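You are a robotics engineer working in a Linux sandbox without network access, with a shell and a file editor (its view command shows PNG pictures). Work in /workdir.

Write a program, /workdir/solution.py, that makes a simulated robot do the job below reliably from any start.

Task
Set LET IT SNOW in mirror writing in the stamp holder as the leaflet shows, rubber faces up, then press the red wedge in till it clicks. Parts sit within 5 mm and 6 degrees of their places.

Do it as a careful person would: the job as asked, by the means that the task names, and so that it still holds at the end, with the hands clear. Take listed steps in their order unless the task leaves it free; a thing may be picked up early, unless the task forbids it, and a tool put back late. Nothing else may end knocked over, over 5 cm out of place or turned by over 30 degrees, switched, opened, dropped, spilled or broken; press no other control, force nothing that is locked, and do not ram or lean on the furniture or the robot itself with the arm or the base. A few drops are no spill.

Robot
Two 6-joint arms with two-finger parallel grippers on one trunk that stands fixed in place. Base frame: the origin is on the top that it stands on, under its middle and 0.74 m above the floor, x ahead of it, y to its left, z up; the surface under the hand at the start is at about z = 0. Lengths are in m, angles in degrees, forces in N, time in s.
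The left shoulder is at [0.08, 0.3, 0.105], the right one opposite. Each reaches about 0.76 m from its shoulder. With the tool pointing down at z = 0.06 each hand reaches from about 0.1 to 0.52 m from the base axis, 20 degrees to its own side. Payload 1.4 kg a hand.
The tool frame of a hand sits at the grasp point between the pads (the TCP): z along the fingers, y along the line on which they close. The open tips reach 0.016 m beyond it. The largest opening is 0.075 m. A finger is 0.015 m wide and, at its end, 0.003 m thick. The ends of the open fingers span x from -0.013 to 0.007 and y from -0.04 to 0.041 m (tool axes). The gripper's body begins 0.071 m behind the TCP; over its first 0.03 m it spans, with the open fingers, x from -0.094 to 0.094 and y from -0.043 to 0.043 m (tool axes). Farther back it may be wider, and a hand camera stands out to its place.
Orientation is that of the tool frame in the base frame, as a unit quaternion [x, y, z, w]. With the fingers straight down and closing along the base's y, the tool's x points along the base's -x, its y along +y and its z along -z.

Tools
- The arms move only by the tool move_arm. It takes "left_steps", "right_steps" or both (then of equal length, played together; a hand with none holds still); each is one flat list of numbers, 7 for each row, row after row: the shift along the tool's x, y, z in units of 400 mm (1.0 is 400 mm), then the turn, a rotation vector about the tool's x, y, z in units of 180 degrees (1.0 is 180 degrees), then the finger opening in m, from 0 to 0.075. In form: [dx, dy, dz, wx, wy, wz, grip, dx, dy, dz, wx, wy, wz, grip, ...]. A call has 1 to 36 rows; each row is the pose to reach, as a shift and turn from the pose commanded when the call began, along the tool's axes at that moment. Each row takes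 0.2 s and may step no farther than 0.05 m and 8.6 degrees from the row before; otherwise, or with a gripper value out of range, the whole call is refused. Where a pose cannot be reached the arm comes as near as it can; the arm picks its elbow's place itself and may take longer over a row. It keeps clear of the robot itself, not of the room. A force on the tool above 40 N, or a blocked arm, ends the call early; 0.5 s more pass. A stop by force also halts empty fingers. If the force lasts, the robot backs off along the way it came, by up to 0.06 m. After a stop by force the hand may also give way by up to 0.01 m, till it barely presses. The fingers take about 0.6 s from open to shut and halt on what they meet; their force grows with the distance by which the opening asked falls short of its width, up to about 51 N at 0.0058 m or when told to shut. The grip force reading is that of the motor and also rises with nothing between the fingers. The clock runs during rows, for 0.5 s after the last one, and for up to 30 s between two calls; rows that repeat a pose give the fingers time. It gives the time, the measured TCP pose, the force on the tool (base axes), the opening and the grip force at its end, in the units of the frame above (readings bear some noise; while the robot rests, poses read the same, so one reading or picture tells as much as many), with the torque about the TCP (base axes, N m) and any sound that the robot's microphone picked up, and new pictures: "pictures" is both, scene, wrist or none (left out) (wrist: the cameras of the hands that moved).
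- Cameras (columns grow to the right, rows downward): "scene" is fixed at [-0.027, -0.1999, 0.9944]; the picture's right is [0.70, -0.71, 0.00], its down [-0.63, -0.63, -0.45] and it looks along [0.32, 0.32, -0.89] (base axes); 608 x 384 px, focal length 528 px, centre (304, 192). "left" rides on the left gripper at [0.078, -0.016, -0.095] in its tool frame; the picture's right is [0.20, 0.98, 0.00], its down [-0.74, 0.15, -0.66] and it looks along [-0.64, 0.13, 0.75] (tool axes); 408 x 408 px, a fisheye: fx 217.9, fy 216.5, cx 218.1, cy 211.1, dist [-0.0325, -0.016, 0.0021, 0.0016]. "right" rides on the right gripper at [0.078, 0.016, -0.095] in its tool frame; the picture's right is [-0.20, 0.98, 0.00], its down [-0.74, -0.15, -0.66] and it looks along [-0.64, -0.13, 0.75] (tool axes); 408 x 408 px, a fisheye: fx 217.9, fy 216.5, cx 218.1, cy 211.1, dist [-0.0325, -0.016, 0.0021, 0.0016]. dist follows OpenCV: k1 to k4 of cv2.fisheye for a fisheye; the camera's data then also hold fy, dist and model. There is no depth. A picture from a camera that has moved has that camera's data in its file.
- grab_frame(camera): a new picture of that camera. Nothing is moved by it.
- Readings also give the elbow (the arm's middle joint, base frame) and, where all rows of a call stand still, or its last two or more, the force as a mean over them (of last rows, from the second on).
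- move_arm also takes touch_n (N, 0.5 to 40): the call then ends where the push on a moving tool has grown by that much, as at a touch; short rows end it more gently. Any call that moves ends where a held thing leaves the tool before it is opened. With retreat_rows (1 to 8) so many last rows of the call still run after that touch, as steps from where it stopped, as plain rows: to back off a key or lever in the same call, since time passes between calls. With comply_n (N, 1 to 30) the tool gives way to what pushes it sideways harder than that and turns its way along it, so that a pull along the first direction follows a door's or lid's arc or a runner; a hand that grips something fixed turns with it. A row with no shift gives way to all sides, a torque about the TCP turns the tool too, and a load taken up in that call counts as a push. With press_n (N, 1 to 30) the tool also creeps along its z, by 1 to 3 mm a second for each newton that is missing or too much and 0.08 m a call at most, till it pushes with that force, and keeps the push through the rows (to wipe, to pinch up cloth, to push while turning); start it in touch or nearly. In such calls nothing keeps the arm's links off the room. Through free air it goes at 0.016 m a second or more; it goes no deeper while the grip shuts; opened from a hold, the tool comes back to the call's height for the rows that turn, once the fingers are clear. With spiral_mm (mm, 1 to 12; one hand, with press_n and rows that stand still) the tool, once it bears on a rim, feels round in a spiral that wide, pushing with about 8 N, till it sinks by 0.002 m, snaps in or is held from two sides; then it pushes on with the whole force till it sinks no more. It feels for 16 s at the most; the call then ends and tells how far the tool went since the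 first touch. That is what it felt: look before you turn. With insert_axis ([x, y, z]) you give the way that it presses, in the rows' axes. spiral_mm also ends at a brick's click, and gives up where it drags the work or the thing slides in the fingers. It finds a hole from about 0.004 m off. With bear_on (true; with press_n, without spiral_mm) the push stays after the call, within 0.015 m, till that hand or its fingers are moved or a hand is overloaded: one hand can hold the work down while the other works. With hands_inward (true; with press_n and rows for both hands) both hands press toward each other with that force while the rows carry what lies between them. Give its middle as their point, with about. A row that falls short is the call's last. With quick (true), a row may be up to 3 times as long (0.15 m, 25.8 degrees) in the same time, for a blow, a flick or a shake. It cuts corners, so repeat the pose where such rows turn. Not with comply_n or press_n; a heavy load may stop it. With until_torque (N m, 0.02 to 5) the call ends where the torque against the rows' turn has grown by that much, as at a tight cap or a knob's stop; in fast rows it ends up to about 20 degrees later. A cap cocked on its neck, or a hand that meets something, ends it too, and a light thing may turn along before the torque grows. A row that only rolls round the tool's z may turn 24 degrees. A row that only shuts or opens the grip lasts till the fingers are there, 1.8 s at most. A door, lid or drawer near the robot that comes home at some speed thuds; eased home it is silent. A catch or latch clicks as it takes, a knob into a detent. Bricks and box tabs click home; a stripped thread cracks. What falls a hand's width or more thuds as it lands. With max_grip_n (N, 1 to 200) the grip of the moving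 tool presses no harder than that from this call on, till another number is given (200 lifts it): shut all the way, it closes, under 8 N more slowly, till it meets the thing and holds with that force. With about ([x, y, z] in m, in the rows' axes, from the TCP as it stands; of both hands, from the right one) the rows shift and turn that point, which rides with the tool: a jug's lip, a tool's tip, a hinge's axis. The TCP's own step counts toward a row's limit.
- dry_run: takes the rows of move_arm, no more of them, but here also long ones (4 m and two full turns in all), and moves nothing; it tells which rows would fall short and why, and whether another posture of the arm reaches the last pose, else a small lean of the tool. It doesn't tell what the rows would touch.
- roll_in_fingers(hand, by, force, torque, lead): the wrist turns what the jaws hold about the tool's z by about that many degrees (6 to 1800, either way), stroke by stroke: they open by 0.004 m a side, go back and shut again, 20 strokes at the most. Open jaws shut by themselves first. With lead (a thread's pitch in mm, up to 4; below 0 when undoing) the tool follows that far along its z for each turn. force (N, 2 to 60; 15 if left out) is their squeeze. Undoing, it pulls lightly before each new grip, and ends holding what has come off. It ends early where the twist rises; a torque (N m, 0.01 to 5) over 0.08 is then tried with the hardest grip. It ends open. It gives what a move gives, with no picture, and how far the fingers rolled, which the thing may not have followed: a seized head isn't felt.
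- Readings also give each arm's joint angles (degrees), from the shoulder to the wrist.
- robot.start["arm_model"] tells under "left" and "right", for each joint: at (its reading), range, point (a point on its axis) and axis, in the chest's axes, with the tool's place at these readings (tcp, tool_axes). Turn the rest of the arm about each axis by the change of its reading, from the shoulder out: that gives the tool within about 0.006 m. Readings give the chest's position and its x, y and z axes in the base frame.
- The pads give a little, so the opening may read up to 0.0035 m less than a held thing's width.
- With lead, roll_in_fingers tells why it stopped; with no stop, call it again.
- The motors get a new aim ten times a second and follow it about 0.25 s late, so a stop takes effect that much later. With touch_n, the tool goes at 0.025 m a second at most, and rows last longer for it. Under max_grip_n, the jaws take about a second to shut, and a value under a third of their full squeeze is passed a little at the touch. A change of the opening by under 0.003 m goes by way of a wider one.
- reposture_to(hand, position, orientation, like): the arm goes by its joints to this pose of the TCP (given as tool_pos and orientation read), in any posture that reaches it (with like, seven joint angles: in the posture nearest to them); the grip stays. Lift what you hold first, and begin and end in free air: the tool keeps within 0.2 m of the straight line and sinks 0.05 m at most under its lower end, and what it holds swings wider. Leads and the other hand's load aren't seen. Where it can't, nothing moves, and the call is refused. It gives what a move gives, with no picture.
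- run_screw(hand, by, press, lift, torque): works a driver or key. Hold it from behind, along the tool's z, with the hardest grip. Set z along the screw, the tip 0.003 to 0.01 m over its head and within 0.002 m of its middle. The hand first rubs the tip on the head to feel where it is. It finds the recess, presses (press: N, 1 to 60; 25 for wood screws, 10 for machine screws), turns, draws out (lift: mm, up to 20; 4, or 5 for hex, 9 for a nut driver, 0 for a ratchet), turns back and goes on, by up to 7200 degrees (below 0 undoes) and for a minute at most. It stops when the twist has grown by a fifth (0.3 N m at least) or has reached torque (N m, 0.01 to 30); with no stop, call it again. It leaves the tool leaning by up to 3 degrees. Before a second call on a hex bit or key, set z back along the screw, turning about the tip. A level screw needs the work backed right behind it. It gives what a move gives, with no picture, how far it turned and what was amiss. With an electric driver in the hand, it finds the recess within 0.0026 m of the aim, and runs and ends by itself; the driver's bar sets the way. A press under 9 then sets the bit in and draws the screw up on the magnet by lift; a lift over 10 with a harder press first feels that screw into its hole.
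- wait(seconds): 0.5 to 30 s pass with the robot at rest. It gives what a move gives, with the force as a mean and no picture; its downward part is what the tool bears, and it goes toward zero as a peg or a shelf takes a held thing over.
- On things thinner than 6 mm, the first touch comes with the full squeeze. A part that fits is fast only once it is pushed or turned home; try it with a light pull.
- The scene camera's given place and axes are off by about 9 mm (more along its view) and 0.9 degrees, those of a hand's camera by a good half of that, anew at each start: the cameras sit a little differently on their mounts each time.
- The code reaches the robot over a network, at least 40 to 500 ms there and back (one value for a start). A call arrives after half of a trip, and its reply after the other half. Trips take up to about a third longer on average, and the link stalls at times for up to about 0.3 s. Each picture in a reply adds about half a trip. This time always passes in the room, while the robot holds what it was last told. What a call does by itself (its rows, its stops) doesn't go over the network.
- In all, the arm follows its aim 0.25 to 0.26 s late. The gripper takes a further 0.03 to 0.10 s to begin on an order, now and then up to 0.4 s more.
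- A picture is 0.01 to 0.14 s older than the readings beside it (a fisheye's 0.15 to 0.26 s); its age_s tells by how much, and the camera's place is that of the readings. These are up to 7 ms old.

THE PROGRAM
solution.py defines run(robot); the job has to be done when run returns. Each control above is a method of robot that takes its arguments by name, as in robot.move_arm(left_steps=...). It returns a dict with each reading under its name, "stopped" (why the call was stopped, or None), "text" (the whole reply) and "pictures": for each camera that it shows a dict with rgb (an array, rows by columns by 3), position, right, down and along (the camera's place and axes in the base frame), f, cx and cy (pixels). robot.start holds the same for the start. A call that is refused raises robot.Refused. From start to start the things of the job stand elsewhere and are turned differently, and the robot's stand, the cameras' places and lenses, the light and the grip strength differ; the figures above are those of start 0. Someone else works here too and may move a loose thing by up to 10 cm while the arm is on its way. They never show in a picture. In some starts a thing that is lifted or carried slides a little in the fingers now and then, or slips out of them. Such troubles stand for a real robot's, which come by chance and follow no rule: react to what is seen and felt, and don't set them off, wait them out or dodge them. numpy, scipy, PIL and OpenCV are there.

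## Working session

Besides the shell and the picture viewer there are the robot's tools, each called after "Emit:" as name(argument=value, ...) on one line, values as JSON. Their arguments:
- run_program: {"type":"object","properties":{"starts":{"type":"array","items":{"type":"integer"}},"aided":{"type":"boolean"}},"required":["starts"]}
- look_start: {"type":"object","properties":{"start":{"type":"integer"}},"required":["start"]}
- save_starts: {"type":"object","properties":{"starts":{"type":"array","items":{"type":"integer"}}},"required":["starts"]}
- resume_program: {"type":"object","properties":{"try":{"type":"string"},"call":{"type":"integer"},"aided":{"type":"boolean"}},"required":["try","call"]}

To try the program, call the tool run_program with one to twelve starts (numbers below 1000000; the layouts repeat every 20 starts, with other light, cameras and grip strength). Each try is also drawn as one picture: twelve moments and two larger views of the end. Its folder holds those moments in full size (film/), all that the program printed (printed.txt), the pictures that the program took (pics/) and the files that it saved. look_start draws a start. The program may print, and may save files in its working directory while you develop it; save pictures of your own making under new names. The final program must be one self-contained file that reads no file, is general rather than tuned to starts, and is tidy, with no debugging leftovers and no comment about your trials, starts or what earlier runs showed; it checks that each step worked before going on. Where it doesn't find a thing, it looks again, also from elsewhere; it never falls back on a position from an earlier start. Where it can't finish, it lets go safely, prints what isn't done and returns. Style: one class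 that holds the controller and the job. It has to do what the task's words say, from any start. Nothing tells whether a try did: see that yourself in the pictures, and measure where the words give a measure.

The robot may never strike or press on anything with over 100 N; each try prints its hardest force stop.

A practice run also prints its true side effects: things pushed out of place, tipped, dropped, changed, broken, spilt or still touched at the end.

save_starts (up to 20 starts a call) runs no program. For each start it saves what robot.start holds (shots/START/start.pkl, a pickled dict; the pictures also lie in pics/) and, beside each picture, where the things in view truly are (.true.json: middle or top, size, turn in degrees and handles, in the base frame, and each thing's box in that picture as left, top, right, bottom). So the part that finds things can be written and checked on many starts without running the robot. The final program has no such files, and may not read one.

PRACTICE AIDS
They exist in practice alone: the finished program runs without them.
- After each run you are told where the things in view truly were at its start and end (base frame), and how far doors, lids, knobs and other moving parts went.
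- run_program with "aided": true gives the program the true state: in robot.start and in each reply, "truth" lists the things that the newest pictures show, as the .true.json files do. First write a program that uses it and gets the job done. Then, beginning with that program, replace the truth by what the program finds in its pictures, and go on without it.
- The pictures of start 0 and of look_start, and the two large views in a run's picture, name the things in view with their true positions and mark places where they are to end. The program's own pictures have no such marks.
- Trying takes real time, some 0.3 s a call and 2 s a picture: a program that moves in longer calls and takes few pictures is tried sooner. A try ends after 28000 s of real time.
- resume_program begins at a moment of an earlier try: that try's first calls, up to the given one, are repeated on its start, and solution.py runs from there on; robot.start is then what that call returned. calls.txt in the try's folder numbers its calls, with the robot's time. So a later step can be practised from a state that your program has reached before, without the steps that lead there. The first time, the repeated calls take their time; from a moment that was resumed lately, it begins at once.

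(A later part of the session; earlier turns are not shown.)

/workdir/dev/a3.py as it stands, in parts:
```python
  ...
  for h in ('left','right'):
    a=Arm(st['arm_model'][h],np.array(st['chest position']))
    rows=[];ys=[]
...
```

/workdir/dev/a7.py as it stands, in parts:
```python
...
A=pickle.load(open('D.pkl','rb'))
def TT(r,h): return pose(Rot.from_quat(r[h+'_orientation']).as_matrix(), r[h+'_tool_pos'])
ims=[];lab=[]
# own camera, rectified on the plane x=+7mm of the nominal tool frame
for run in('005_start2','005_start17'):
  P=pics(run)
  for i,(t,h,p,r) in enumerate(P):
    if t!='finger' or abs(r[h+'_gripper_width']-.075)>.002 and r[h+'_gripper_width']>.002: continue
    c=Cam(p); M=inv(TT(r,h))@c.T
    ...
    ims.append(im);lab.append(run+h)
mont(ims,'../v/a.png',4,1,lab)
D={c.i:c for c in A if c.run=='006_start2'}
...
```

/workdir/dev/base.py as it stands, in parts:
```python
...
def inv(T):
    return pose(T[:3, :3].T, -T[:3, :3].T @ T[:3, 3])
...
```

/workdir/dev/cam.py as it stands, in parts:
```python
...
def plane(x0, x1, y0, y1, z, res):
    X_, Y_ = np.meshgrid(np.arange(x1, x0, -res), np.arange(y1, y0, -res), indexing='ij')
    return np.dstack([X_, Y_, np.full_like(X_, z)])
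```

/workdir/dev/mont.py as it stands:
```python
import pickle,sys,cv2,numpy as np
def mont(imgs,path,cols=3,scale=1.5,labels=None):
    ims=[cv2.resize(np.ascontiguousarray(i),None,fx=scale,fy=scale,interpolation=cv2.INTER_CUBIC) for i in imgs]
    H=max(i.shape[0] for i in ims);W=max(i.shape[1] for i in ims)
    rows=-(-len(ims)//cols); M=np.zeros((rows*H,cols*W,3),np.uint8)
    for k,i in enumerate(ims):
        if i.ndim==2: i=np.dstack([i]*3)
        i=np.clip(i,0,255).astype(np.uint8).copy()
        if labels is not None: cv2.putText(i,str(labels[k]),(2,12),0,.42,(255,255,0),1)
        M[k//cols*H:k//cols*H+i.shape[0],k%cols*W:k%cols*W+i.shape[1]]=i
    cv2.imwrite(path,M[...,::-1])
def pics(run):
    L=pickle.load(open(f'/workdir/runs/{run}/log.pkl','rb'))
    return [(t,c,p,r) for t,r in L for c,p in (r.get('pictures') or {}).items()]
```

View /workdir/v/a.png

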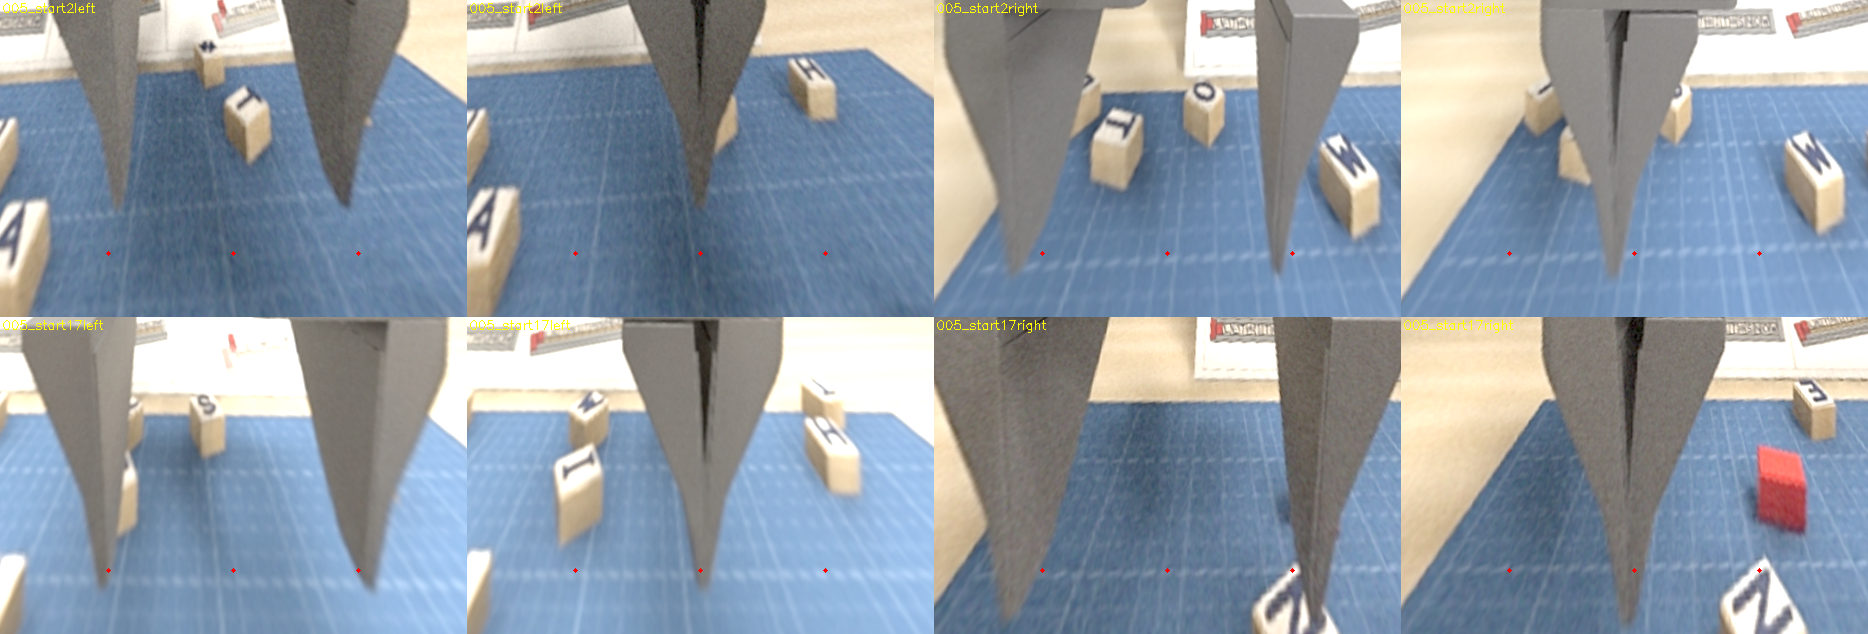

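View /workdir/v/b.png

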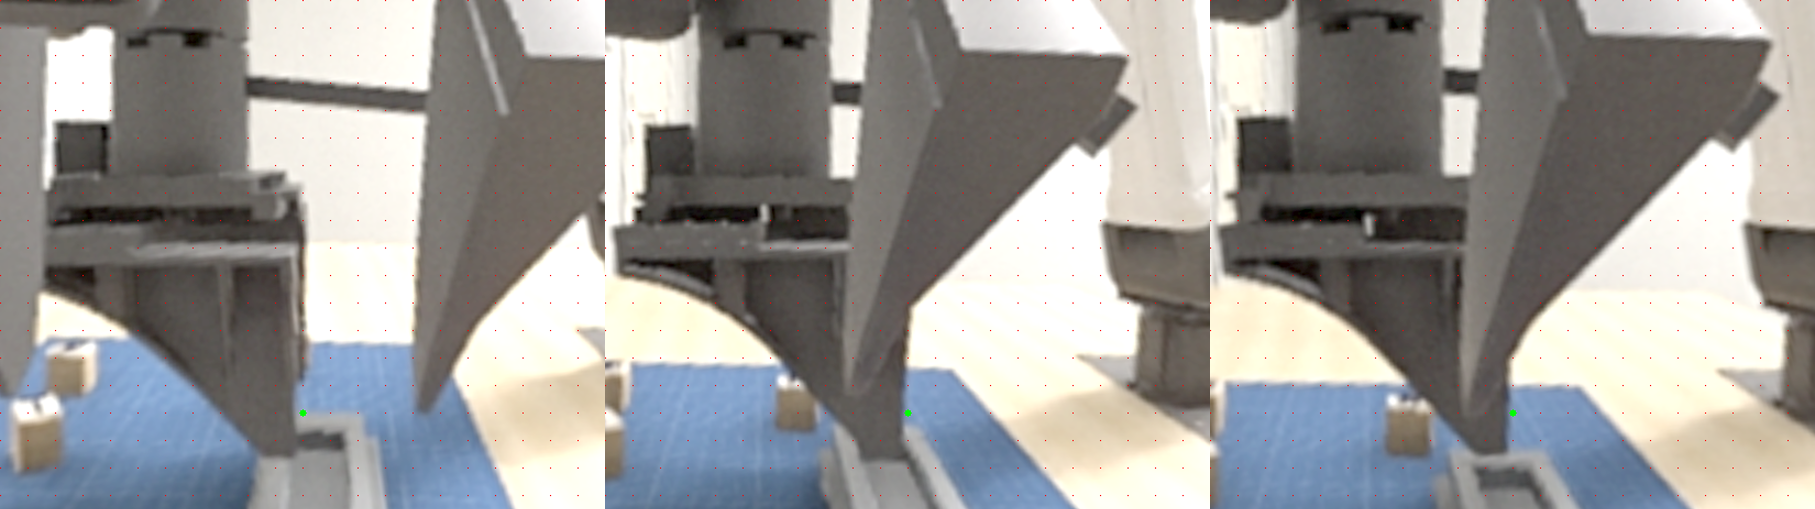

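```bash
cd /workdir/dev
cat > p1_geo.py <<'E'
"""Sets LET IT SNOW in mirror writing in the stamp holder and locks the line with the red wedge.

The hand cameras are located on the printed grid of the board, which also calibrates the arms.
Every part is measured by fitting its model to the pictures, before and after each step.
"""
import itertools
from types import SimpleNamespace as Record

import cv2
import numpy as np
from scipy.spatial import ConvexHull
from scipy.spatial.transform import Rotation

MM = 0.001
UP = np.array([0.0, 0.0, 1.0])


# ---------------------------------------------------------------- geometry

def pose(rotation=None, position=(0, 0, 0)):
    T = np.eye(4)
    if rotation is not None:
        T[:3, :3] = rotation
    T[:3, 3] = position
    return T


def inverse(T):
    return pose(T[:3, :3].T, -T[:3, :3].T @ T[:3, 3])


def apply(T, points):
    return points @ T[:3, :3].T + T[:3, 3]


def turn(axis, degrees):
    return Rotation.from_euler(axis, degrees, degrees=True).as_matrix()


def nudge(T, step):
    """T shifted by step[:3] and turned about its own origin by the rotation vector step[3:]."""
    return pose(Rotation.from_rotvec(step[3:]).as_matrix() @ T[:3, :3], T[:3, 3] + step[:3])


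def offset(A, B):
    """The step that nudges B onto A."""
    return np.r_[A[:3, 3] - B[:3, 3], Rotation.from_matrix(A[:3, :3] @ B[:3, :3].T).as_rotvec()]


def shifted(T, shift):
    return pose(T[:3, :3], T[:3, 3] + shift)


def gap(A, B):
    """Distance in m and angle in degrees between two poses."""
    step = offset(A, B)
    return np.linalg.norm(step[:3]), np.degrees(np.linalg.norm(step[3:]))


def unit(v):
    return v / (np.linalg.norm(v, axis=-1, keepdims=True) + 1e-12)


def heading(v):
    return np.degrees(np.arctan2(v[1], v[0]))


def lattice(*axes):
    return np.stack(np.meshgrid(*axes, indexing="ij"), -1)


def mirrored(points):
    """The points with their mirror images in x and y."""
    return np.array([np.multiply(points, (a, b, 1)) for a in (1, -1) for b in (1, -1)])


def solid(corners):
    """A convex body from its corners in mm."""
    corners = np.reshape(corners, (-1, 3)) * MM
    planes = np.unique(ConvexHull(corners).equations.round(7), axis=0)
    middle = corners.mean(0)
    return Record(corners=corners, planes=planes, middle=middle,
                  radius=np.linalg.norm(corners - middle, axis=1).max())


def box(x, y, z):
    return solid(lattice(x, y, z))


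def model(solids, lines, spacing, glyph=None):
    """A part: the bodies that fill it, and points on its edges (lines in mm) to find in pictures."""
    points, tangents = [], []
    for a, b in np.reshape(lines, (-1, 2, 3)):
        n = max(1, round(np.linalg.norm(b - a) / spacing))
        points.append(a + (b - a) * ((np.arange(n) + 0.75) / (n + 0.5))[:, None])
        tangents.append(np.tile(unit(b - a), (n, 1)))
    points, first = np.unique(np.vstack(points).round(3), axis=0, return_index=True)
    return Record(solids=solids, points=points * MM, tangents=np.vstack(tangents)[first], glyph=glyph)


def rim(x, y, z):
    return [[(x, y, z), (-x, y, z)], [(x, y, z), (x, -y, z)]]


def hidden(points, eye, bodies, slack):
    """Which points cannot be seen from the eye; bodies are pairs of a solid and its pose."""
    out = np.zeros(len(points), bool)
    reach = np.linalg.norm(points - eye, axis=1)
    sight = (points - eye) / reach[:, None]
    for body, T in bodies:
        middle = apply(T, body.middle) - eye
        near = (sight @ middle) ** 2 > middle @ middle - body.radius ** 2
        if near.any():
            normals = body.planes[:, :3] @ T[:3, :3].T
            height = normals @ (eye - T[:3, 3]) + body.planes[:, 3] - slack
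            slope = sight[near] @ normals.T
            cut = -height / np.where(np.abs(slope) < 1e-9, 1e-9, slope)
            enter = np.where(slope < 0, cut, 0).max(1)
            leave = np.where(slope >= 0, cut, np.inf).min(1)
            out[near] |= enter < np.minimum(leave, reach[near])
    return out


def clearance(points, bodies):
    """About how far each point is from the nearest body; negative inside."""
    out = np.full(len(points), 0.05)
    for body, T in bodies:
        near = ((points - apply(T, body.middle)) ** 2).sum(1) < (body.radius + 0.03) ** 2
        if near.any():
            local = (points[near] - T[:3, 3]) @ T[:3, :3]
            out[near] = np.minimum(out[near], (local @ body.planes[:, :3].T + body.planes[:, 3]).max(1))
    return out

E
cat > p2_models.py <<'E'

# ---------------------------------------------------------------- models, in mm about each part's middle

def arc(x, y, rx, ry, start, end):
    angles = np.radians(np.linspace(start, end, 25))
    return list(zip(x + rx * np.cos(angles), y + ry * np.sin(angles)))


def snowflake():
    arm = [[(0, 0), (0, 8.4)], [(-2, 7), (0, 4.9), (2, 7)]]
    return [np.array(line) @ turn("z", a)[:2, :2] for line in arm for a in range(0, 360, 60)]


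STROKES = {
    "W": [[(-6.8, 8), (-3.5, -8), (0, 4), (3.5, -8), (6.8, 8)]],
    "O": [arc(0, 0, 6, 8, 0, 360)],
    "N": [[(-5.2, 8), (-5.2, -8), (5.2, 8), (5.2, -8)]],
    "S": [arc(0, 4, 5, 4, 160, -90) + arc(0, -4, 5, 4, 90, 340)],
    "*": snowflake(),
    "T": [[(-6, 8), (6, 8)], [(0, 8), (0, -8)]],
    "I": [[(-3.2, 8), (3.2, 8)], [(0, 8), (0, -8)], [(-3.2, -8), (3.2, -8)]],
    "E": [[(-4.8, 8), (4.8, 8), (4.8, -8), (-4.8, -8)], [(4.8, 0), (-2.6, 0)]],
    "L": [[(4.8, 8), (4.8, -8), (-4.8, -8)]],
    "A": [[(-6, -8), (0, 8), (6, -8)], [(-4, -3), (4, -3)]],
    "H": [[(-4.8, 8), (-4.8, -8)], [(4.8, 8), (4.8, -8)], [(-4.8, 0), (4.8, 0)]],
}
SAME_UPSIDE_DOWN = "ONS*IH"
LINE = "WONS*TI*TEL"
WEDGE = "wedge"
GLYPH_HEIGHT = 13.8 * MM
FACE = lattice(np.arange(-8.0, 8.1), np.arange(-10.0, 10.1)).reshape(-1, 2)


def glyph_map(letter):
    """Distance in mm from the letter's outline, in tenths of a mm about the face's middle."""
    canvas = np.full((321, 321), 255, np.uint8)
    for line in STROKES[letter]:
        cv2.polylines(canvas, [np.round(np.array(line) * 10 + 160).astype(np.int32)], False, 0)
    return cv2.distanceTransform(canvas, cv2.DIST_L2, 5) / 10 - (0.85 if letter == "*" else 1.4)


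def stamp_model(letter, x=9.9, y=11.9, foot=-13.4, top=12.2):
    lines = rim(x, y, top) + rim(x, y, foot) + [[(x, y, foot), (x, y, top)]]
    return model([box((-x, x), (-y, y), (foot, top))], mirrored(lines), 3, letter and glyph_map(letter))


def wedge_model(x=7.8, y=11.8, top=15.6, knee=-8.0, toe=5.6, foot=-14.5):
    side = [(x, y, top), (x, y, knee), (toe, y, foot)]
    lines = rim(x, y, top) + rim(toe, y, foot) + [side[:2], side[1:], rim(x, y, knee)[1]]
    return model([solid(mirrored(side))], mirrored(lines), 3)


def holder_model(x=134.8, y=28.8, foot=-9.8, deck=-0.4, rail=21.9, top=11.8, lip=13.7, stop=121.2):
    solids = [box((-x, x), (-y, y), (foot, deck))]
    for s in (1, -1):
        solids += [box((-x, x), (s * lip, s * rail), (deck, top)), box((s * stop, s * x), (-rail, rail), (deck, top))]
    lines = rim(x, y, foot) + rim(x, y, deck) + rim(x, rail, top) + rim(stop, lip, top)
    return model(solids, mirrored(lines), 5)


def hand_model(opening, tip=(6.0, 1.6, 16.0), knee=(7.0, 6.3, -11.0), root=(7.5, 19.0, -42.0), heel=(-6.0, 16.0), back=(-40.0, -24.0)):
    """The fingers in the tool frame."""
    inner = opening / MM / 2
    front = np.array([tip, knee, root]) + (0, inner, 0)
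    back = [(heel[0], inner, heel[1]), (back[0], inner, back[1])]
    face = front * (1, 0, 1) + (0, inner, 0)
    lower = [*front[:2], *face[:2], back[0], (-6, inner + 1.6, 16), (-29, inner, -11), (-29, inner + 5, -11)]
    upper = [*front[1:], face[1], (-29, inner, -11), (-29, inner + 5, -11),
             *lattice((-62, 8), (inner, inner + 23), (-56,)).reshape(-1, 3)]
    lines = [front[:2], front[1:], back, [front[0], face[0]]]
    sides = [(1, 1, 1), (1, -1, 1)]
    return model([solid(np.multiply(part, s)) for part in (lower, upper) for s in sides],
                 [np.multiply(lines, s) for s in sides], 2)


MODELS = {letter: stamp_model(letter) for letter in STROKES}
MODELS.update({None: stamp_model(None), WEDGE: wedge_model(), "holder": holder_model()})

E
cat > p3_vis.py <<'E'

# ---------------------------------------------------------------- pictures

def make_view(picture):
    """A picture with its camera, prepared for edge search."""
    image = cv2.GaussianBlur(picture["rgb"].astype(np.float32), (0, 0), 0.7)
    gx, gy = cv2.Sobel(image, -1, 1, 0) / 8, cv2.Sobel(image, -1, 0, 1) / 8
    level = cv2.GaussianBlur(image.mean(2), (0, 0), 4) + 40
    tensor = np.dstack([(gx * gx).sum(2), (gx * gy).sum(2), (gy * gy).sum(2)]) / level[..., None] ** 2
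    axes = Rotation.from_matrix(np.array([picture["right"], picture["down"], picture["along"]]).T)
    return Record(rgb=picture["rgb"], image=image, tensor=tensor, T=pose(axes.as_matrix(), picture["position"]),
                  focal=np.array([picture["f"], picture.get("fy", picture["f"])]),
                  centre=np.array([picture["cx"], picture["cy"]]), dist=picture.get("dist"),
                  usable=np.ones(image.shape[:2], np.uint8), clear=None, fingers=[])


def distortion(view, angle):
    return 1 + np.polyval([*view.dist[::-1], 0], angle * angle)


def project(view, points):
    local = (points - view.T[:3, 3]) @ view.T[:3, :3]
    radius = np.hypot(local[..., 0], local[..., 1]) + 1e-12
    angle = np.minimum(np.arctan2(radius, local[..., 2]), 1.5)
    bent = np.tan(angle) if view.dist is None else angle * distortion(view, angle)
    return local[..., :2] * (bent / radius)[..., None] * view.focal + view.centre


def rays(view, pixels):
    """Directions of the pixels in the camera's own frame."""
    flat = (pixels - view.centre) / view.focal
    bent = np.linalg.norm(flat, axis=-1) + 1e-12
    angle = np.arctan(bent)
    for _ in range(0 if view.dist is None else 6):
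        angle = bent / distortion(view, angle)
    return np.concatenate([flat * (np.sin(angle) / bent)[..., None], np.cos(angle)[..., None]], -1)


def on_plane(T, directions, z):
    """Where rays of a camera at T meet a level plane."""
    way = directions @ T[:3, :3].T
    return T[:3, 3] + way * (z - T[2, 3]) / np.minimum(way[..., 2:], -1e-3)


def sample(image, pixels, method=cv2.INTER_LINEAR):
    flat = pixels.reshape(-1, 2).astype(np.float32)
    sheet = np.vstack([flat, np.zeros((256 - len(flat) % 256, 2), np.float32)]).reshape(-1, 256, 2)
    values = cv2.remap(image, sheet, None, method)
    return values.reshape(-1, *image.shape[2:])[:len(flat)].reshape(pixels.shape[:-1] + image.shape[2:])


def inside(mask, pixels):
    return sample(mask, pixels, cv2.INTER_NEAREST) > 0


def is_blue(rgb):
    r, g, b = np.moveaxis(rgb, -1, 0)
    return (b > 1.3 * r + 6) & (g > 1.12 * r + 2) & (b > g)


def is_red(rgb):
    r, g, b = np.moveaxis(rgb, -1, 0)
    return (r > 1.55 * g + 10) & (g < 1.3 * b + 8)


def is_wood(rgb):
    r, g, b = np.moveaxis(rgb, -1, 0)
    return (r > 1.17 * b + 3) & (g > 1.08 * b + 1) & (r < 1.55 * g)


def edge_strength(view, pixels, normals, method=cv2.INTER_LINEAR):
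    G, nx, ny = sample(view.tensor, pixels, method), normals[..., 0], normals[..., 1]
    return np.sqrt(np.maximum(G[..., 0] * nx * nx + 2 * G[..., 1] * nx * ny + G[..., 2] * ny * ny, 0))


def edge_pixels(view, points, tangents):
    pixels = project(view, points)
    return pixels, unit(project(view, points + 1e-4 * tangents) - pixels)[..., ::-1] * (1, -1)


def seen(view, points, others):
    """Which points the picture shows, with the fingers and the other bodies in the way."""
    return inside(view.usable, project(view, points)) & ~hidden(points, view.T[:3, 3], [*view.fingers, *others], 0.4 * MM)


def facing(view, shape, T):
    """Which edge points of a part are not hidden by the part itself."""
    return ~hidden(apply(T, shape.points), view.T[:3, 3], [(s, T) for s in shape.solids], -0.15 * MM)


def edge_score(view, shape, T, shifts, others=()):
    """How well a part's edges are matched, for each shift of its pose; also how many are in sight."""
    points = apply(T, shape.points)
    keep = facing(view, shape, T) & seen(view, points, others)
    _, normals = edge_pixels(view, points[keep], shape.tangents[keep] @ T[:3, :3].T)
    strength = edge_strength(view, project(view, points[keep] + shifts[:, None]), normals)
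    return np.tanh(strength / 0.08).sum(1), keep.sum()


def motion_rows(view, T, points, directions):
    """How far the points move along the given picture directions for a small nudge of T."""
    pixels = project(view, points)
    pull = np.stack([((project(view, points + 1e-5 * e) - pixels) * directions).sum(1) for e in np.eye(3)], 1) / 1e-5
    return np.c_[pull, np.cross(points - T[:3, 3], pull)]


def edge_terms(view, shape, T, keep, reach):
    """Rows, misses in pixels and weights of the edges found within reach of the model's."""
    points = apply(T, shape.points[keep])
    pixels, normals = edge_pixels(view, points, shape.tangents[keep] @ T[:3, :3].T)
    steps = np.arange(-reach - 1.0, reach + 1.1, 0.5)
    profile = edge_strength(view, pixels[:, None] + steps[:, None] * normals[:, None], normals[:, None], cv2.INTER_CUBIC)
    middle = profile[:, 1:-1]
    peaks = (middle >= profile[:, :-2]) & (middle > profile[:, 2:])
    merit = peaks * np.sqrt(middle) * np.exp(-0.5 * (steps[1:-1] / (0.7 * reach)) ** 2)
    k, i = merit.argmax(1) + 1, np.arange(len(points))
    a, b, c = profile[i, k - 1], profile[i, k], profile[i, k + 1]
    miss = steps[k] + 0.25 * np.clip((c - a) / np.maximum(2 * b - a - c, 1e-9), -1, 1)
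    weight = peaks.any(1) * np.clip((b - 0.015) / 0.06, 0, 1) / (1 + (miss / (0.5 * reach)) ** 2) ** 2
    return motion_rows(view, T, points, normals), miss, weight


def face_points(T):
    return apply(T, np.c_[FACE * MM, np.full(len(FACE), GLYPH_HEIGHT)])


def face_pattern(view, glyph, T):
    """The look of a letter's face from this camera, 0 for ink and 1 for the pad."""
    eye = apply(inverse(T), view.T[:3, 3]) - GLYPH_HEIGHT * UP
    slant = 0.6 * eye[:2] / max(eye[2], 0.3 * np.linalg.norm(eye))
    distance = np.minimum(*[sample(glyph, (FACE + s * slant) * 10 + 160) for s in (1, -1)])
    return np.tanh(distance / (0.4 + 1.0 * np.linalg.norm(eye) / view.focal[0] / MM)) / 2 + 0.5


def face_terms(view, shape, T, keep):
    """Rows and misses that align the letter with the picture, and their correlation."""
    points = face_points(T)[keep]
    pixels = project(view, points)
    around = pixels[:, None] + np.array([(0, 0), (0.5, 0), (-0.5, 0), (0, 0.5), (0, -0.5)])
    grey = np.sqrt(sample(view.image, around, cv2.INTER_CUBIC)[..., :2].sum(2).clip(0))
    pattern = face_pattern(view, shape.glyph, T)[keep]
    shade = np.linalg.qr(np.c_[np.ones(len(points)), FACE[keep]])[0]
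    pattern, value = [v - shade @ (shade.T @ v) for v in (pattern, grey[:, 0])]
    gain = np.linalg.norm(pattern) / (np.linalg.norm(value) + 1e-6)
    rows = gain * motion_rows(view, T, points, grey[:, [1, 3]] - grey[:, [2, 4]])
    rows -= shade @ (shade.T @ rows)
    rows -= np.outer(unit(value), unit(value) @ rows)
    return rows, pattern - gain * value, unit(pattern) @ unit(value)


def face_in_sight(view, T, others):
    squarely = unit(view.T[:3, 3] - T[:3, 3] - GLYPH_HEIGHT * T[:3, 2]) @ T[:3, 2]
    return seen(view, face_points(T), others) & (squarely > 0.42)


def fit(sights, T, freedom, others=(), reach=4):
    """Refines a pose on pairs of a view and a model. The columns of freedom are the expected nudges."""
    amount, result = np.zeros(freedom.shape[1]), Record(T=T, edges=0.0, match=0.0, count=0)
    for step, reach in enumerate(np.r_[np.geomspace(reach, 1.5, 5), 1.5, 1.5]):
        if step % 3 == 0:
            masks = [(facing(view, shape, T) & seen(view, apply(T, shape.points), others),
                      face_in_sight(view, T, others) & (shape.glyph is not None)) for view, shape in sights]
        terms, support, matches = [], [], []
        for (view, shape), (edges, face) in zip(sights, masks):
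            if edges.sum() > 3:
                terms.append(edge_terms(view, shape, T, edges, reach))
                support.append(terms[-1][2])
            if face.mean() > 0.6:
                rows, miss, match = face_terms(view, shape, T, face)
                terms.append((rows, miss, 3 * max(match, 0) ** 2 / (1 + (miss / 0.4) ** 2)))
                matches.append(match)
        if not support:
            return result
        rows, miss, weight = [np.concatenate(t) for t in zip(*terms)]
        rows = rows @ freedom
        change = np.linalg.solve(rows.T @ (rows * weight[:, None]) + np.eye(len(amount)), rows.T @ (weight * miss) - amount)
        amount += change
        T = nudge(T, freedom @ change)
    support = np.concatenate(support)
    return Record(T=T, edges=support.mean(), match=max(matches, default=0.0), count=len(support))


def freedom(shift, angle, axes=np.eye(3)):
    """Expected shifts in mm along, and turns in degrees about, the given axes."""
    return np.kron(np.eye(2), axes) * np.r_[np.multiply(shift, MM), np.radians(angle)]

E
cat > lib.py <<'E'
import pickle,sys,time,glob
for _f in sorted(glob.glob('/workdir/dev/p[0-9]_*.py')): exec(compile(open(_f).read(),_f,'exec'))
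from mont import mont,pics
np.set_printoptions(precision=2, suppress=True, linewidth=170)
def mmdeg(A,B): return offset(A,B)*np.r_[[1e3]*3,[57.3]*3]
def overlay(view,items,centre,half=.03,size=300,others=()):
    z=centre-view.T[:3,3]; d=np.linalg.norm(z); z/=d
    x=unit(view.T[:3,0]-z*(z@view.T[:3,0])); y=np.cross(z,x)
    g=(np.arange(size)+.5)/size*2*half-half; U,V=np.meshgrid(g,g)
    im=sample(view.rgb,project(view,centre+U[...,None]*x+V[...,None]*y),cv2.INTER_CUBIC)
    im=np.clip((im/255.)**.7*270,0,255).astype(np.uint8)
    for shape,T in items:
        P=apply(T,shape.points); k=facing(view,shape,T)&seen(view,P,others)
        for p in P[k]:
            w=p-view.T[:3,3]; w=w/(w@z)*d
            cv2.circle(im,(int((w@x+half)/2/half*size),int((w@y+half)/2/half*size)),1,(0,255,0),-1)
    return im
def kind_of(name):
    return {'stamp holder':'holder','locking wedge':WEDGE,'snowflake stamp':'*'}.get(name) or (name[7].upper() if name.startswith('letter') else None)
def tpose(t): return pose(turn('z',t['yaw']),t['centre'])
E
cat > a8.py <<'E'
from lib import *
from scipy.optimize import least_squares
def TT(r,h): return pose(Rotation.from_quat(r[h+'_orientation']).as_matrix(), r[h+'_tool_pos'])
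hands={}
for run in('005_start2','005_start17'):
  for t,h,p,r in pics(run):
    if t=='finger':
        v=make_view(p); v.T=inverse(TT(r,h))@v.T; v.w=r[h+'_gripper_width']
        hands.setdefault((run,h),[]).append(v)
for k,V in hands.items():
    for v in V: v.T=V[0].T
x0=np.array([6,1.6,16,7,6.3,-11,7.5,19,-42,-6,16,-40,-24.])
mk=lambda w,x:hand_model(w,x[:3],x[3:6],x[6:9],x[9:11],x[11:13])
Ts={}
for k,V in hands.items():
    g=np.arange(-16,16.1,1.3)*MM; S=lattice(g,g,g).reshape(-1,3)
    sc=sum(edge_score(v,mk(v.w,x0),np.eye(4),S)[0] for v in V[:3])
    Ts[k]=pose(None,S[sc.argmax()])
x=x0.copy()
for it in range(6):
    H=np.diag(1/np.array([.01,1,.01,1,2,2,1,3,.01,3,.5,5,.01])**2); b=H@(x0-x)
    for k,V in hands.items():
        r=fit([(v,mk(v.w,x)) for v in V],Ts[k],freedom((5,5,5),(.3,.3,.3)),reach=3); T=Ts[k]=r.T
        if it in(0,5): print(k,mmdeg(T,np.eye(4)),round(r.edges,2))
        R=[];M=[];W=[]
        for v in V:
            m=mk(v.w,x); keep=facing(v,m,T)
            rows,miss,w=edge_terms(v,m,T,keep,2)
            dP=[]
            for j in range(len(x)):
                m2=mk(v.w,x+np.eye(len(x))[j]*.05)
                i=np.linalg.norm(m.points[keep][:,None]-m2.points,axis=2).argmin(1)
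                d=(m2.points[i]-m.points[keep])/.05; d[np.linalg.norm(d,axis=1)>.002]=0
                dP.append((d*rows[:,:3]).sum(1))
            R.append(np.c_[np.array(dP).T,rows[:,:3]]);M.append(miss);W.append(w)
        R,M,W=map(np.concatenate,(R,M,W)); A=R.T@(R*W[:,None]); g=R.T@(W*M); n=len(x)
        K=A[:n,n:]@np.linalg.inv(A[n:,n:]); H+=A[:n,:n]-K@A[n:,:n]; b+=g[:n]-K@g[n:]
    x=x+np.linalg.solve(H,b); print(x)
mont([overlay(V[i],[(mk(V[i].w,x),Ts[k])],np.array([0,0,-.005]),.055,420) for i in (0,3) for k,V in hands.items()],'../v/a.png',4,1)
E
python3 a8.py
```

```text
('005_start2', 'left') [-6.76  0.96 -2.87 -0.26  0.06 -0.22] 0.43
('005_start2', 'right') [ 3.31 -5.54  2.67  0.69  0.29  0.29] 0.46
('005_start17', 'left') [ 4.94 -0.21 -0.8   0.08  0.1  -0.42] 0.46
('005_start17', 'right') [13.4   1.57 -6.72  0.48  0.51  0.06] 0.44
[  6.     1.84  16.     6.66   6.6  -10.75   6.94  19.49 -42.    -7.96  16.05 -37.41 -24.  ]
[  6.     2.07  16.     6.56   6.82 -10.7    6.76  19.77 -42.    -8.45  16.04 -36.38 -24.  ]
[  6.     2.26  16.     6.57   7.02 -10.88   6.84  19.84 -42.    -8.1   16.06 -35.6  -24.  ]
[  6.     2.41  16.     6.59   7.18 -11.08   6.94  19.88 -42.    -7.62  16.08 -35.02 -24.  ]
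[  6.     2.51  16.     6.58   7.3  -11.19   6.99  19.92 -42.    -7.32  16.05 -34.65 -24.  ]
('005_start2', 'left') [-8.55  1.39 -0.54 -0.3   0.4  -0.36] 0.64
('005_start2', 'right') [ 1.91 -5.98  4.74  0.84  0.63  0.6 ] 0.67
('005_start17', 'left') [ 3.49  0.19  1.31  0.07  0.07 -0.48] 0.66
('005_start17', 'right') [12.22  1.15 -4.76  0.59  0.81  0.01] 0.67
[  6.     2.56  16.     6.56   7.37 -11.23   7.    19.96 -42.    -7.07  16.07 -34.4  -24.  ]
```

View /workdir/v/a.png

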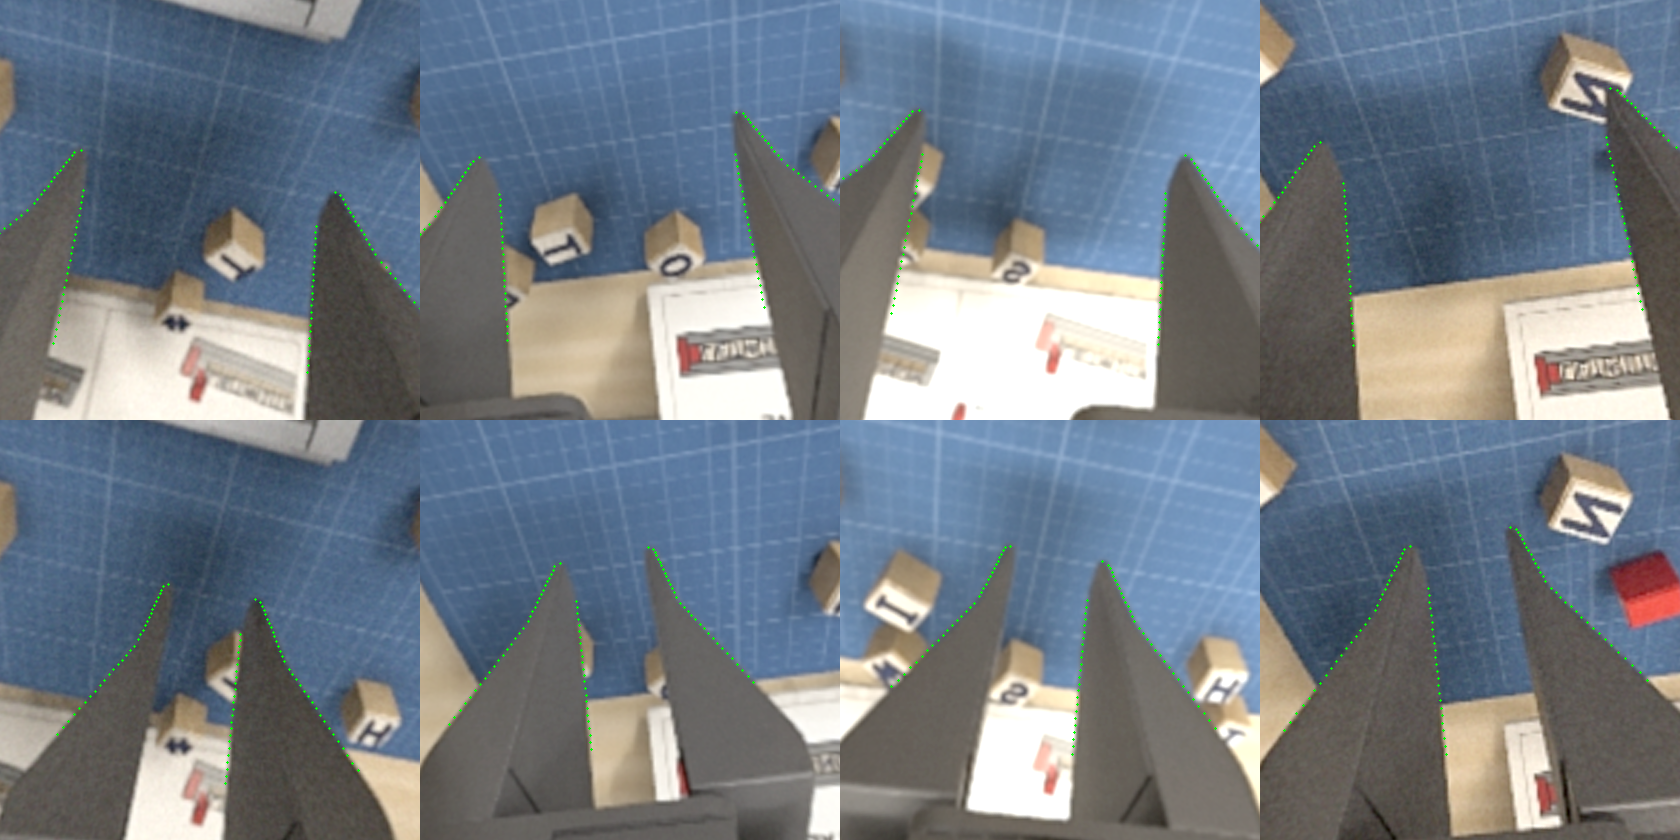

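```bash
cd /workdir/dev; ls -la; cat base.py
```

```text
total 127836
drwxr-xr-x 2 agent agent     4096 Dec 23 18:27 .
drwxr-xr-x 8 agent agent     4096 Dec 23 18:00 ..
-rw-r--r-- 1 agent agent 22168331 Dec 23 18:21 005_start17.pkl
-rw-r--r-- 1 agent agent 22168299 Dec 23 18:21 005_start2.pkl
-rw-r--r-- 1 agent agent 86445857 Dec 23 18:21 D.pkl
-rw-r--r-- 1 agent agent      998 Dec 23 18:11 a1.py
-rw-r--r-- 1 agent agent      479 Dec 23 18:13 a2.py
-rw-r--r-- 1 agent agent     1771 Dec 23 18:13 a3.py
-rw-r--r-- 1 agent agent      739 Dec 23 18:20 a4.py
-rw-r--r-- 1 agent agent     2264 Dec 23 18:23 a5.py
-rw-r--r-- 1 agent agent     1619 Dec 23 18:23 a6.py
-rw-r--r-- 1 agent agent     1464 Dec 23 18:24 a7.py
-rw-r--r-- 1 agent agent     1946 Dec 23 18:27 a8.py
-rw-r--r-- 1 agent agent     5126 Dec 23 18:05 base.py
-rw-r--r-- 1 agent agent     1186 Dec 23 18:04 cam.py
-rw-r--r-- 1 agent agent      890 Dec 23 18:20 ds.py
-rw-r--r-- 1 agent agent     1068 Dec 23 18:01 e1.py
-rw-r--r-- 1 agent agent     1327 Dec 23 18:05 e2.py
-rw-r--r-- 1 agent agent     2268 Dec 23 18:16 e3.py
-rw-r--r-- 1 agent agent     4091 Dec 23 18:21 grid.py
-rw-r--r-- 1 agent agent      481 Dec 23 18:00 ikt.py
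-rw-r--r-- 1 agent agent     1170 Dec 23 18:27 lib.py
-rw-r--r-- 1 agent agent      806 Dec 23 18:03 mont.py
-rw-r--r-- 1 agent agent     4443 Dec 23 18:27 p1_geo.py
-rw-r--r-- 1 agent agent     3653 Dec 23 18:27 p2_models.py
-rw-r--r-- 1 agent agent     8903 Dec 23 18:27 p3_vis.py
import numpy as np, pickle, time, os, sys
from scipy.spatial.transform import Rotation as Rot
np.set_printoptions(precision=4, suppress=True, linewidth=160)

def pose(R, p):
    T = np.eye(4); T[:3, :3] = R; T[:3, 3] = p
    return T
def inv(T):
    return pose(T[:3, :3].T, -T[:3, :3].T @ T[:3, 3])
def rot(axis, deg):
    return Rot.from_euler(axis, deg, degrees=True).as_matrix()
DOWN = np.diag([-1., 1., -1.])
def down(p, yaw=0, pitch=0):
    return pose(rot('z', yaw) @ DOWN @ rot('y', pitch), p)

class Arm:
    def __init__(s, m, chest):
        k = [0, 1, 3, 4, 5, 6]
        s.at = np.array(m['at'])[k]; s.range = np.array(m['range'])[k]
        s.point = np.array(m['point'])[k] + chest
        a = np.array(m['axis'])[k]; s.axis = a / np.linalg.norm(a, axis=1)[:, None]
        s.tool = pose(Rot.from_matrix(np.array(m['tool_axes']).T).as_matrix(), np.array(m['tcp']) + chest)
    def fk(s, q):
        T = np.eye(4); P = []; A = []
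        for i in range(6):
            P.append(T[:3, :3] @ s.point[i] + T[:3, 3]); A.append(T[:3, :3] @ s.axis[i])
            R = Rot.from_rotvec(s.axis[i] * np.radians(q[i] - s.at[i])).as_matrix()
            T = T @ pose(R, s.point[i] - R @ s.point[i])
        return T @ s.tool, np.array(P), np.array(A)
    def ik(s, G, q0=None):
        q = np.array(s.at if q0 is None else q0, float)
        for it in range(60):
            T, P, A = s.fk(q)
            e = np.r_[G[:3, 3] - T[:3, 3], 0.2 * Rot.from_matrix(G[:3, :3] @ T[:3, :3].T).as_rotvec()]
            if np.linalg.norm(e) < 1e-5: break
            J = np.vstack([np.cross(A, T[:3, 3] - P).T, 0.2 * A.T])
            d = np.degrees(np.linalg.solve(J.T @ J + 1e-5 * np.eye(6), J.T @ e))
            q += d * min(1, 25 / np.abs(d).max())
        return q, np.linalg.norm(e), np.minimum(q - s.range[:, 0], s.range[:, 1] - q).min()

class X:
    def __init__(s, robot):
        s.r = robot; s.last = robot.start; s.log = []; s.grip = {'left': .075, 'right': .075}
        s.keep('start', robot.start)
    def keep(s, tag, r):
        s.last = r; s.log.append((tag, r)); return r
    def T(s, h):
        return pose(Rot.from_quat(s.last[h + '_orientation']).as_matrix(), s.last[h + '_tool_pos'])
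    def rel(s, h, D, grip=None, step=.03, dstep=7, hold=0, tag='', **kw):
        if grip is not None: s.grip[h] = grip
        rv = Rot.from_matrix(D[:3, :3]).as_rotvec(degrees=True); d = D[:3, 3]
        n = int(max(1, np.ceil(np.linalg.norm(d) / step), np.ceil(np.linalg.norm(rv) / dstep)))
        assert n + hold <= 36, n
        rows = []
        for i in list(range(1, n + 1)) + [n] * hold:
            rows += list(d * i / n / .4) + list(rv * i / n / 180) + [s.grip[h]]
        return s.keep(tag, s.r.move_arm(**{h + '_steps': [float(v) for v in rows]}, **kw))
    def go(s, h, G, **kw):
        return s.rel(h, inv(s.T(h)) @ G, **kw)
    def shift(s, h, d, **kw):
        return s.rel(h, pose(np.eye(3), s.T(h)[:3, :3].T @ np.array(d, float)), **kw)
    def err(s, h, G):
        T = s.T(h)
        return np.r_[(T[:3, 3] - G[:3, 3]) * 1000, Rot.from_matrix(T[:3, :3] @ G[:3, :3].T).as_rotvec(degrees=True)].round(2)
    def pic(s, cam, tag=''):
        r = s.r.grab_frame(camera=cam); s.log.append((tag, {**{k: v for k, v in s.last.items() if k not in ('pictures', 'truth')}, **r})); return r
    def save(s):
        pickle.dump(s.log, open('log.pkl', 'wb'))

class Y(X):
    """dead-reckons the commanded pose"""
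    def __init__(s, robot):
        X.__init__(s, robot)
        s.arm = {h: Arm(robot.start['arm_model'][h], np.array(robot.start['chest position'])) for h in s.grip}
        s.cmd = {h: s.T(h) for h in s.grip}
    def q(s, h):
        return np.array(s.last[h + '_joint angles'])[[0, 1, 3, 4, 5, 6]]
    def play(s, h, poses, grip=None, tag='', **kw):
        if grip is not None: s.grip[h] = grip
        for k in range(0, len(poses), 36):
            part = poses[k:k + 36]; rows = []
            for P in part:
                D = inv(s.cmd[h]) @ P
                rows += list(D[:3, 3] / .4) + list(Rot.from_matrix(D[:3, :3]).as_rotvec() / np.pi) + [s.grip[h]]
            r = s.r.move_arm(**{h + '_steps': [float(v) for v in rows]}, **kw)
            s.cmd[h] = part[-1]; r['cmd'] = dict(s.cmd); s.keep(tag, r)
            if r['stopped']: print('STOP', tag, r['stopped']); break
        return r
    def line(s, A, B, step=.03, dstep=7):
        rv = Rot.from_matrix(A[:3, :3].T @ B[:3, :3]).as_rotvec(); d = B[:3, 3] - A[:3, 3]
        n = int(max(1, np.ceil(np.linalg.norm(d) / step), np.ceil(np.degrees(np.linalg.norm(rv)) / dstep)))
        return [pose(A[:3, :3] @ Rot.from_rotvec(rv * i / n).as_matrix(), A[:3, 3] + d * i / n) for i in range(1, n + 1)]
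    def travel(s, h, G, zmin=.08, **kw):
        a = s.arm[h]; q0 = a.ik(s.cmd[h], s.q(h))[0]; q1 = a.ik(G)[0]
        n = int(np.abs(q1 - q0).max() / 6) + 2; P = [s.cmd[h]]
        for i in range(1, n):
            T = a.fk(q0 + (q1 - q0) * i / n)[0]; T[2, 3] = max(T[2, 3], min(zmin, G[2, 3], s.cmd[h][2, 3]))
            P += s.line(P[-1], T, .04, 8.4)
        P += s.line(P[-1], G, .04, 8.4)
        return s.play(h, P[1:], **kw)
```

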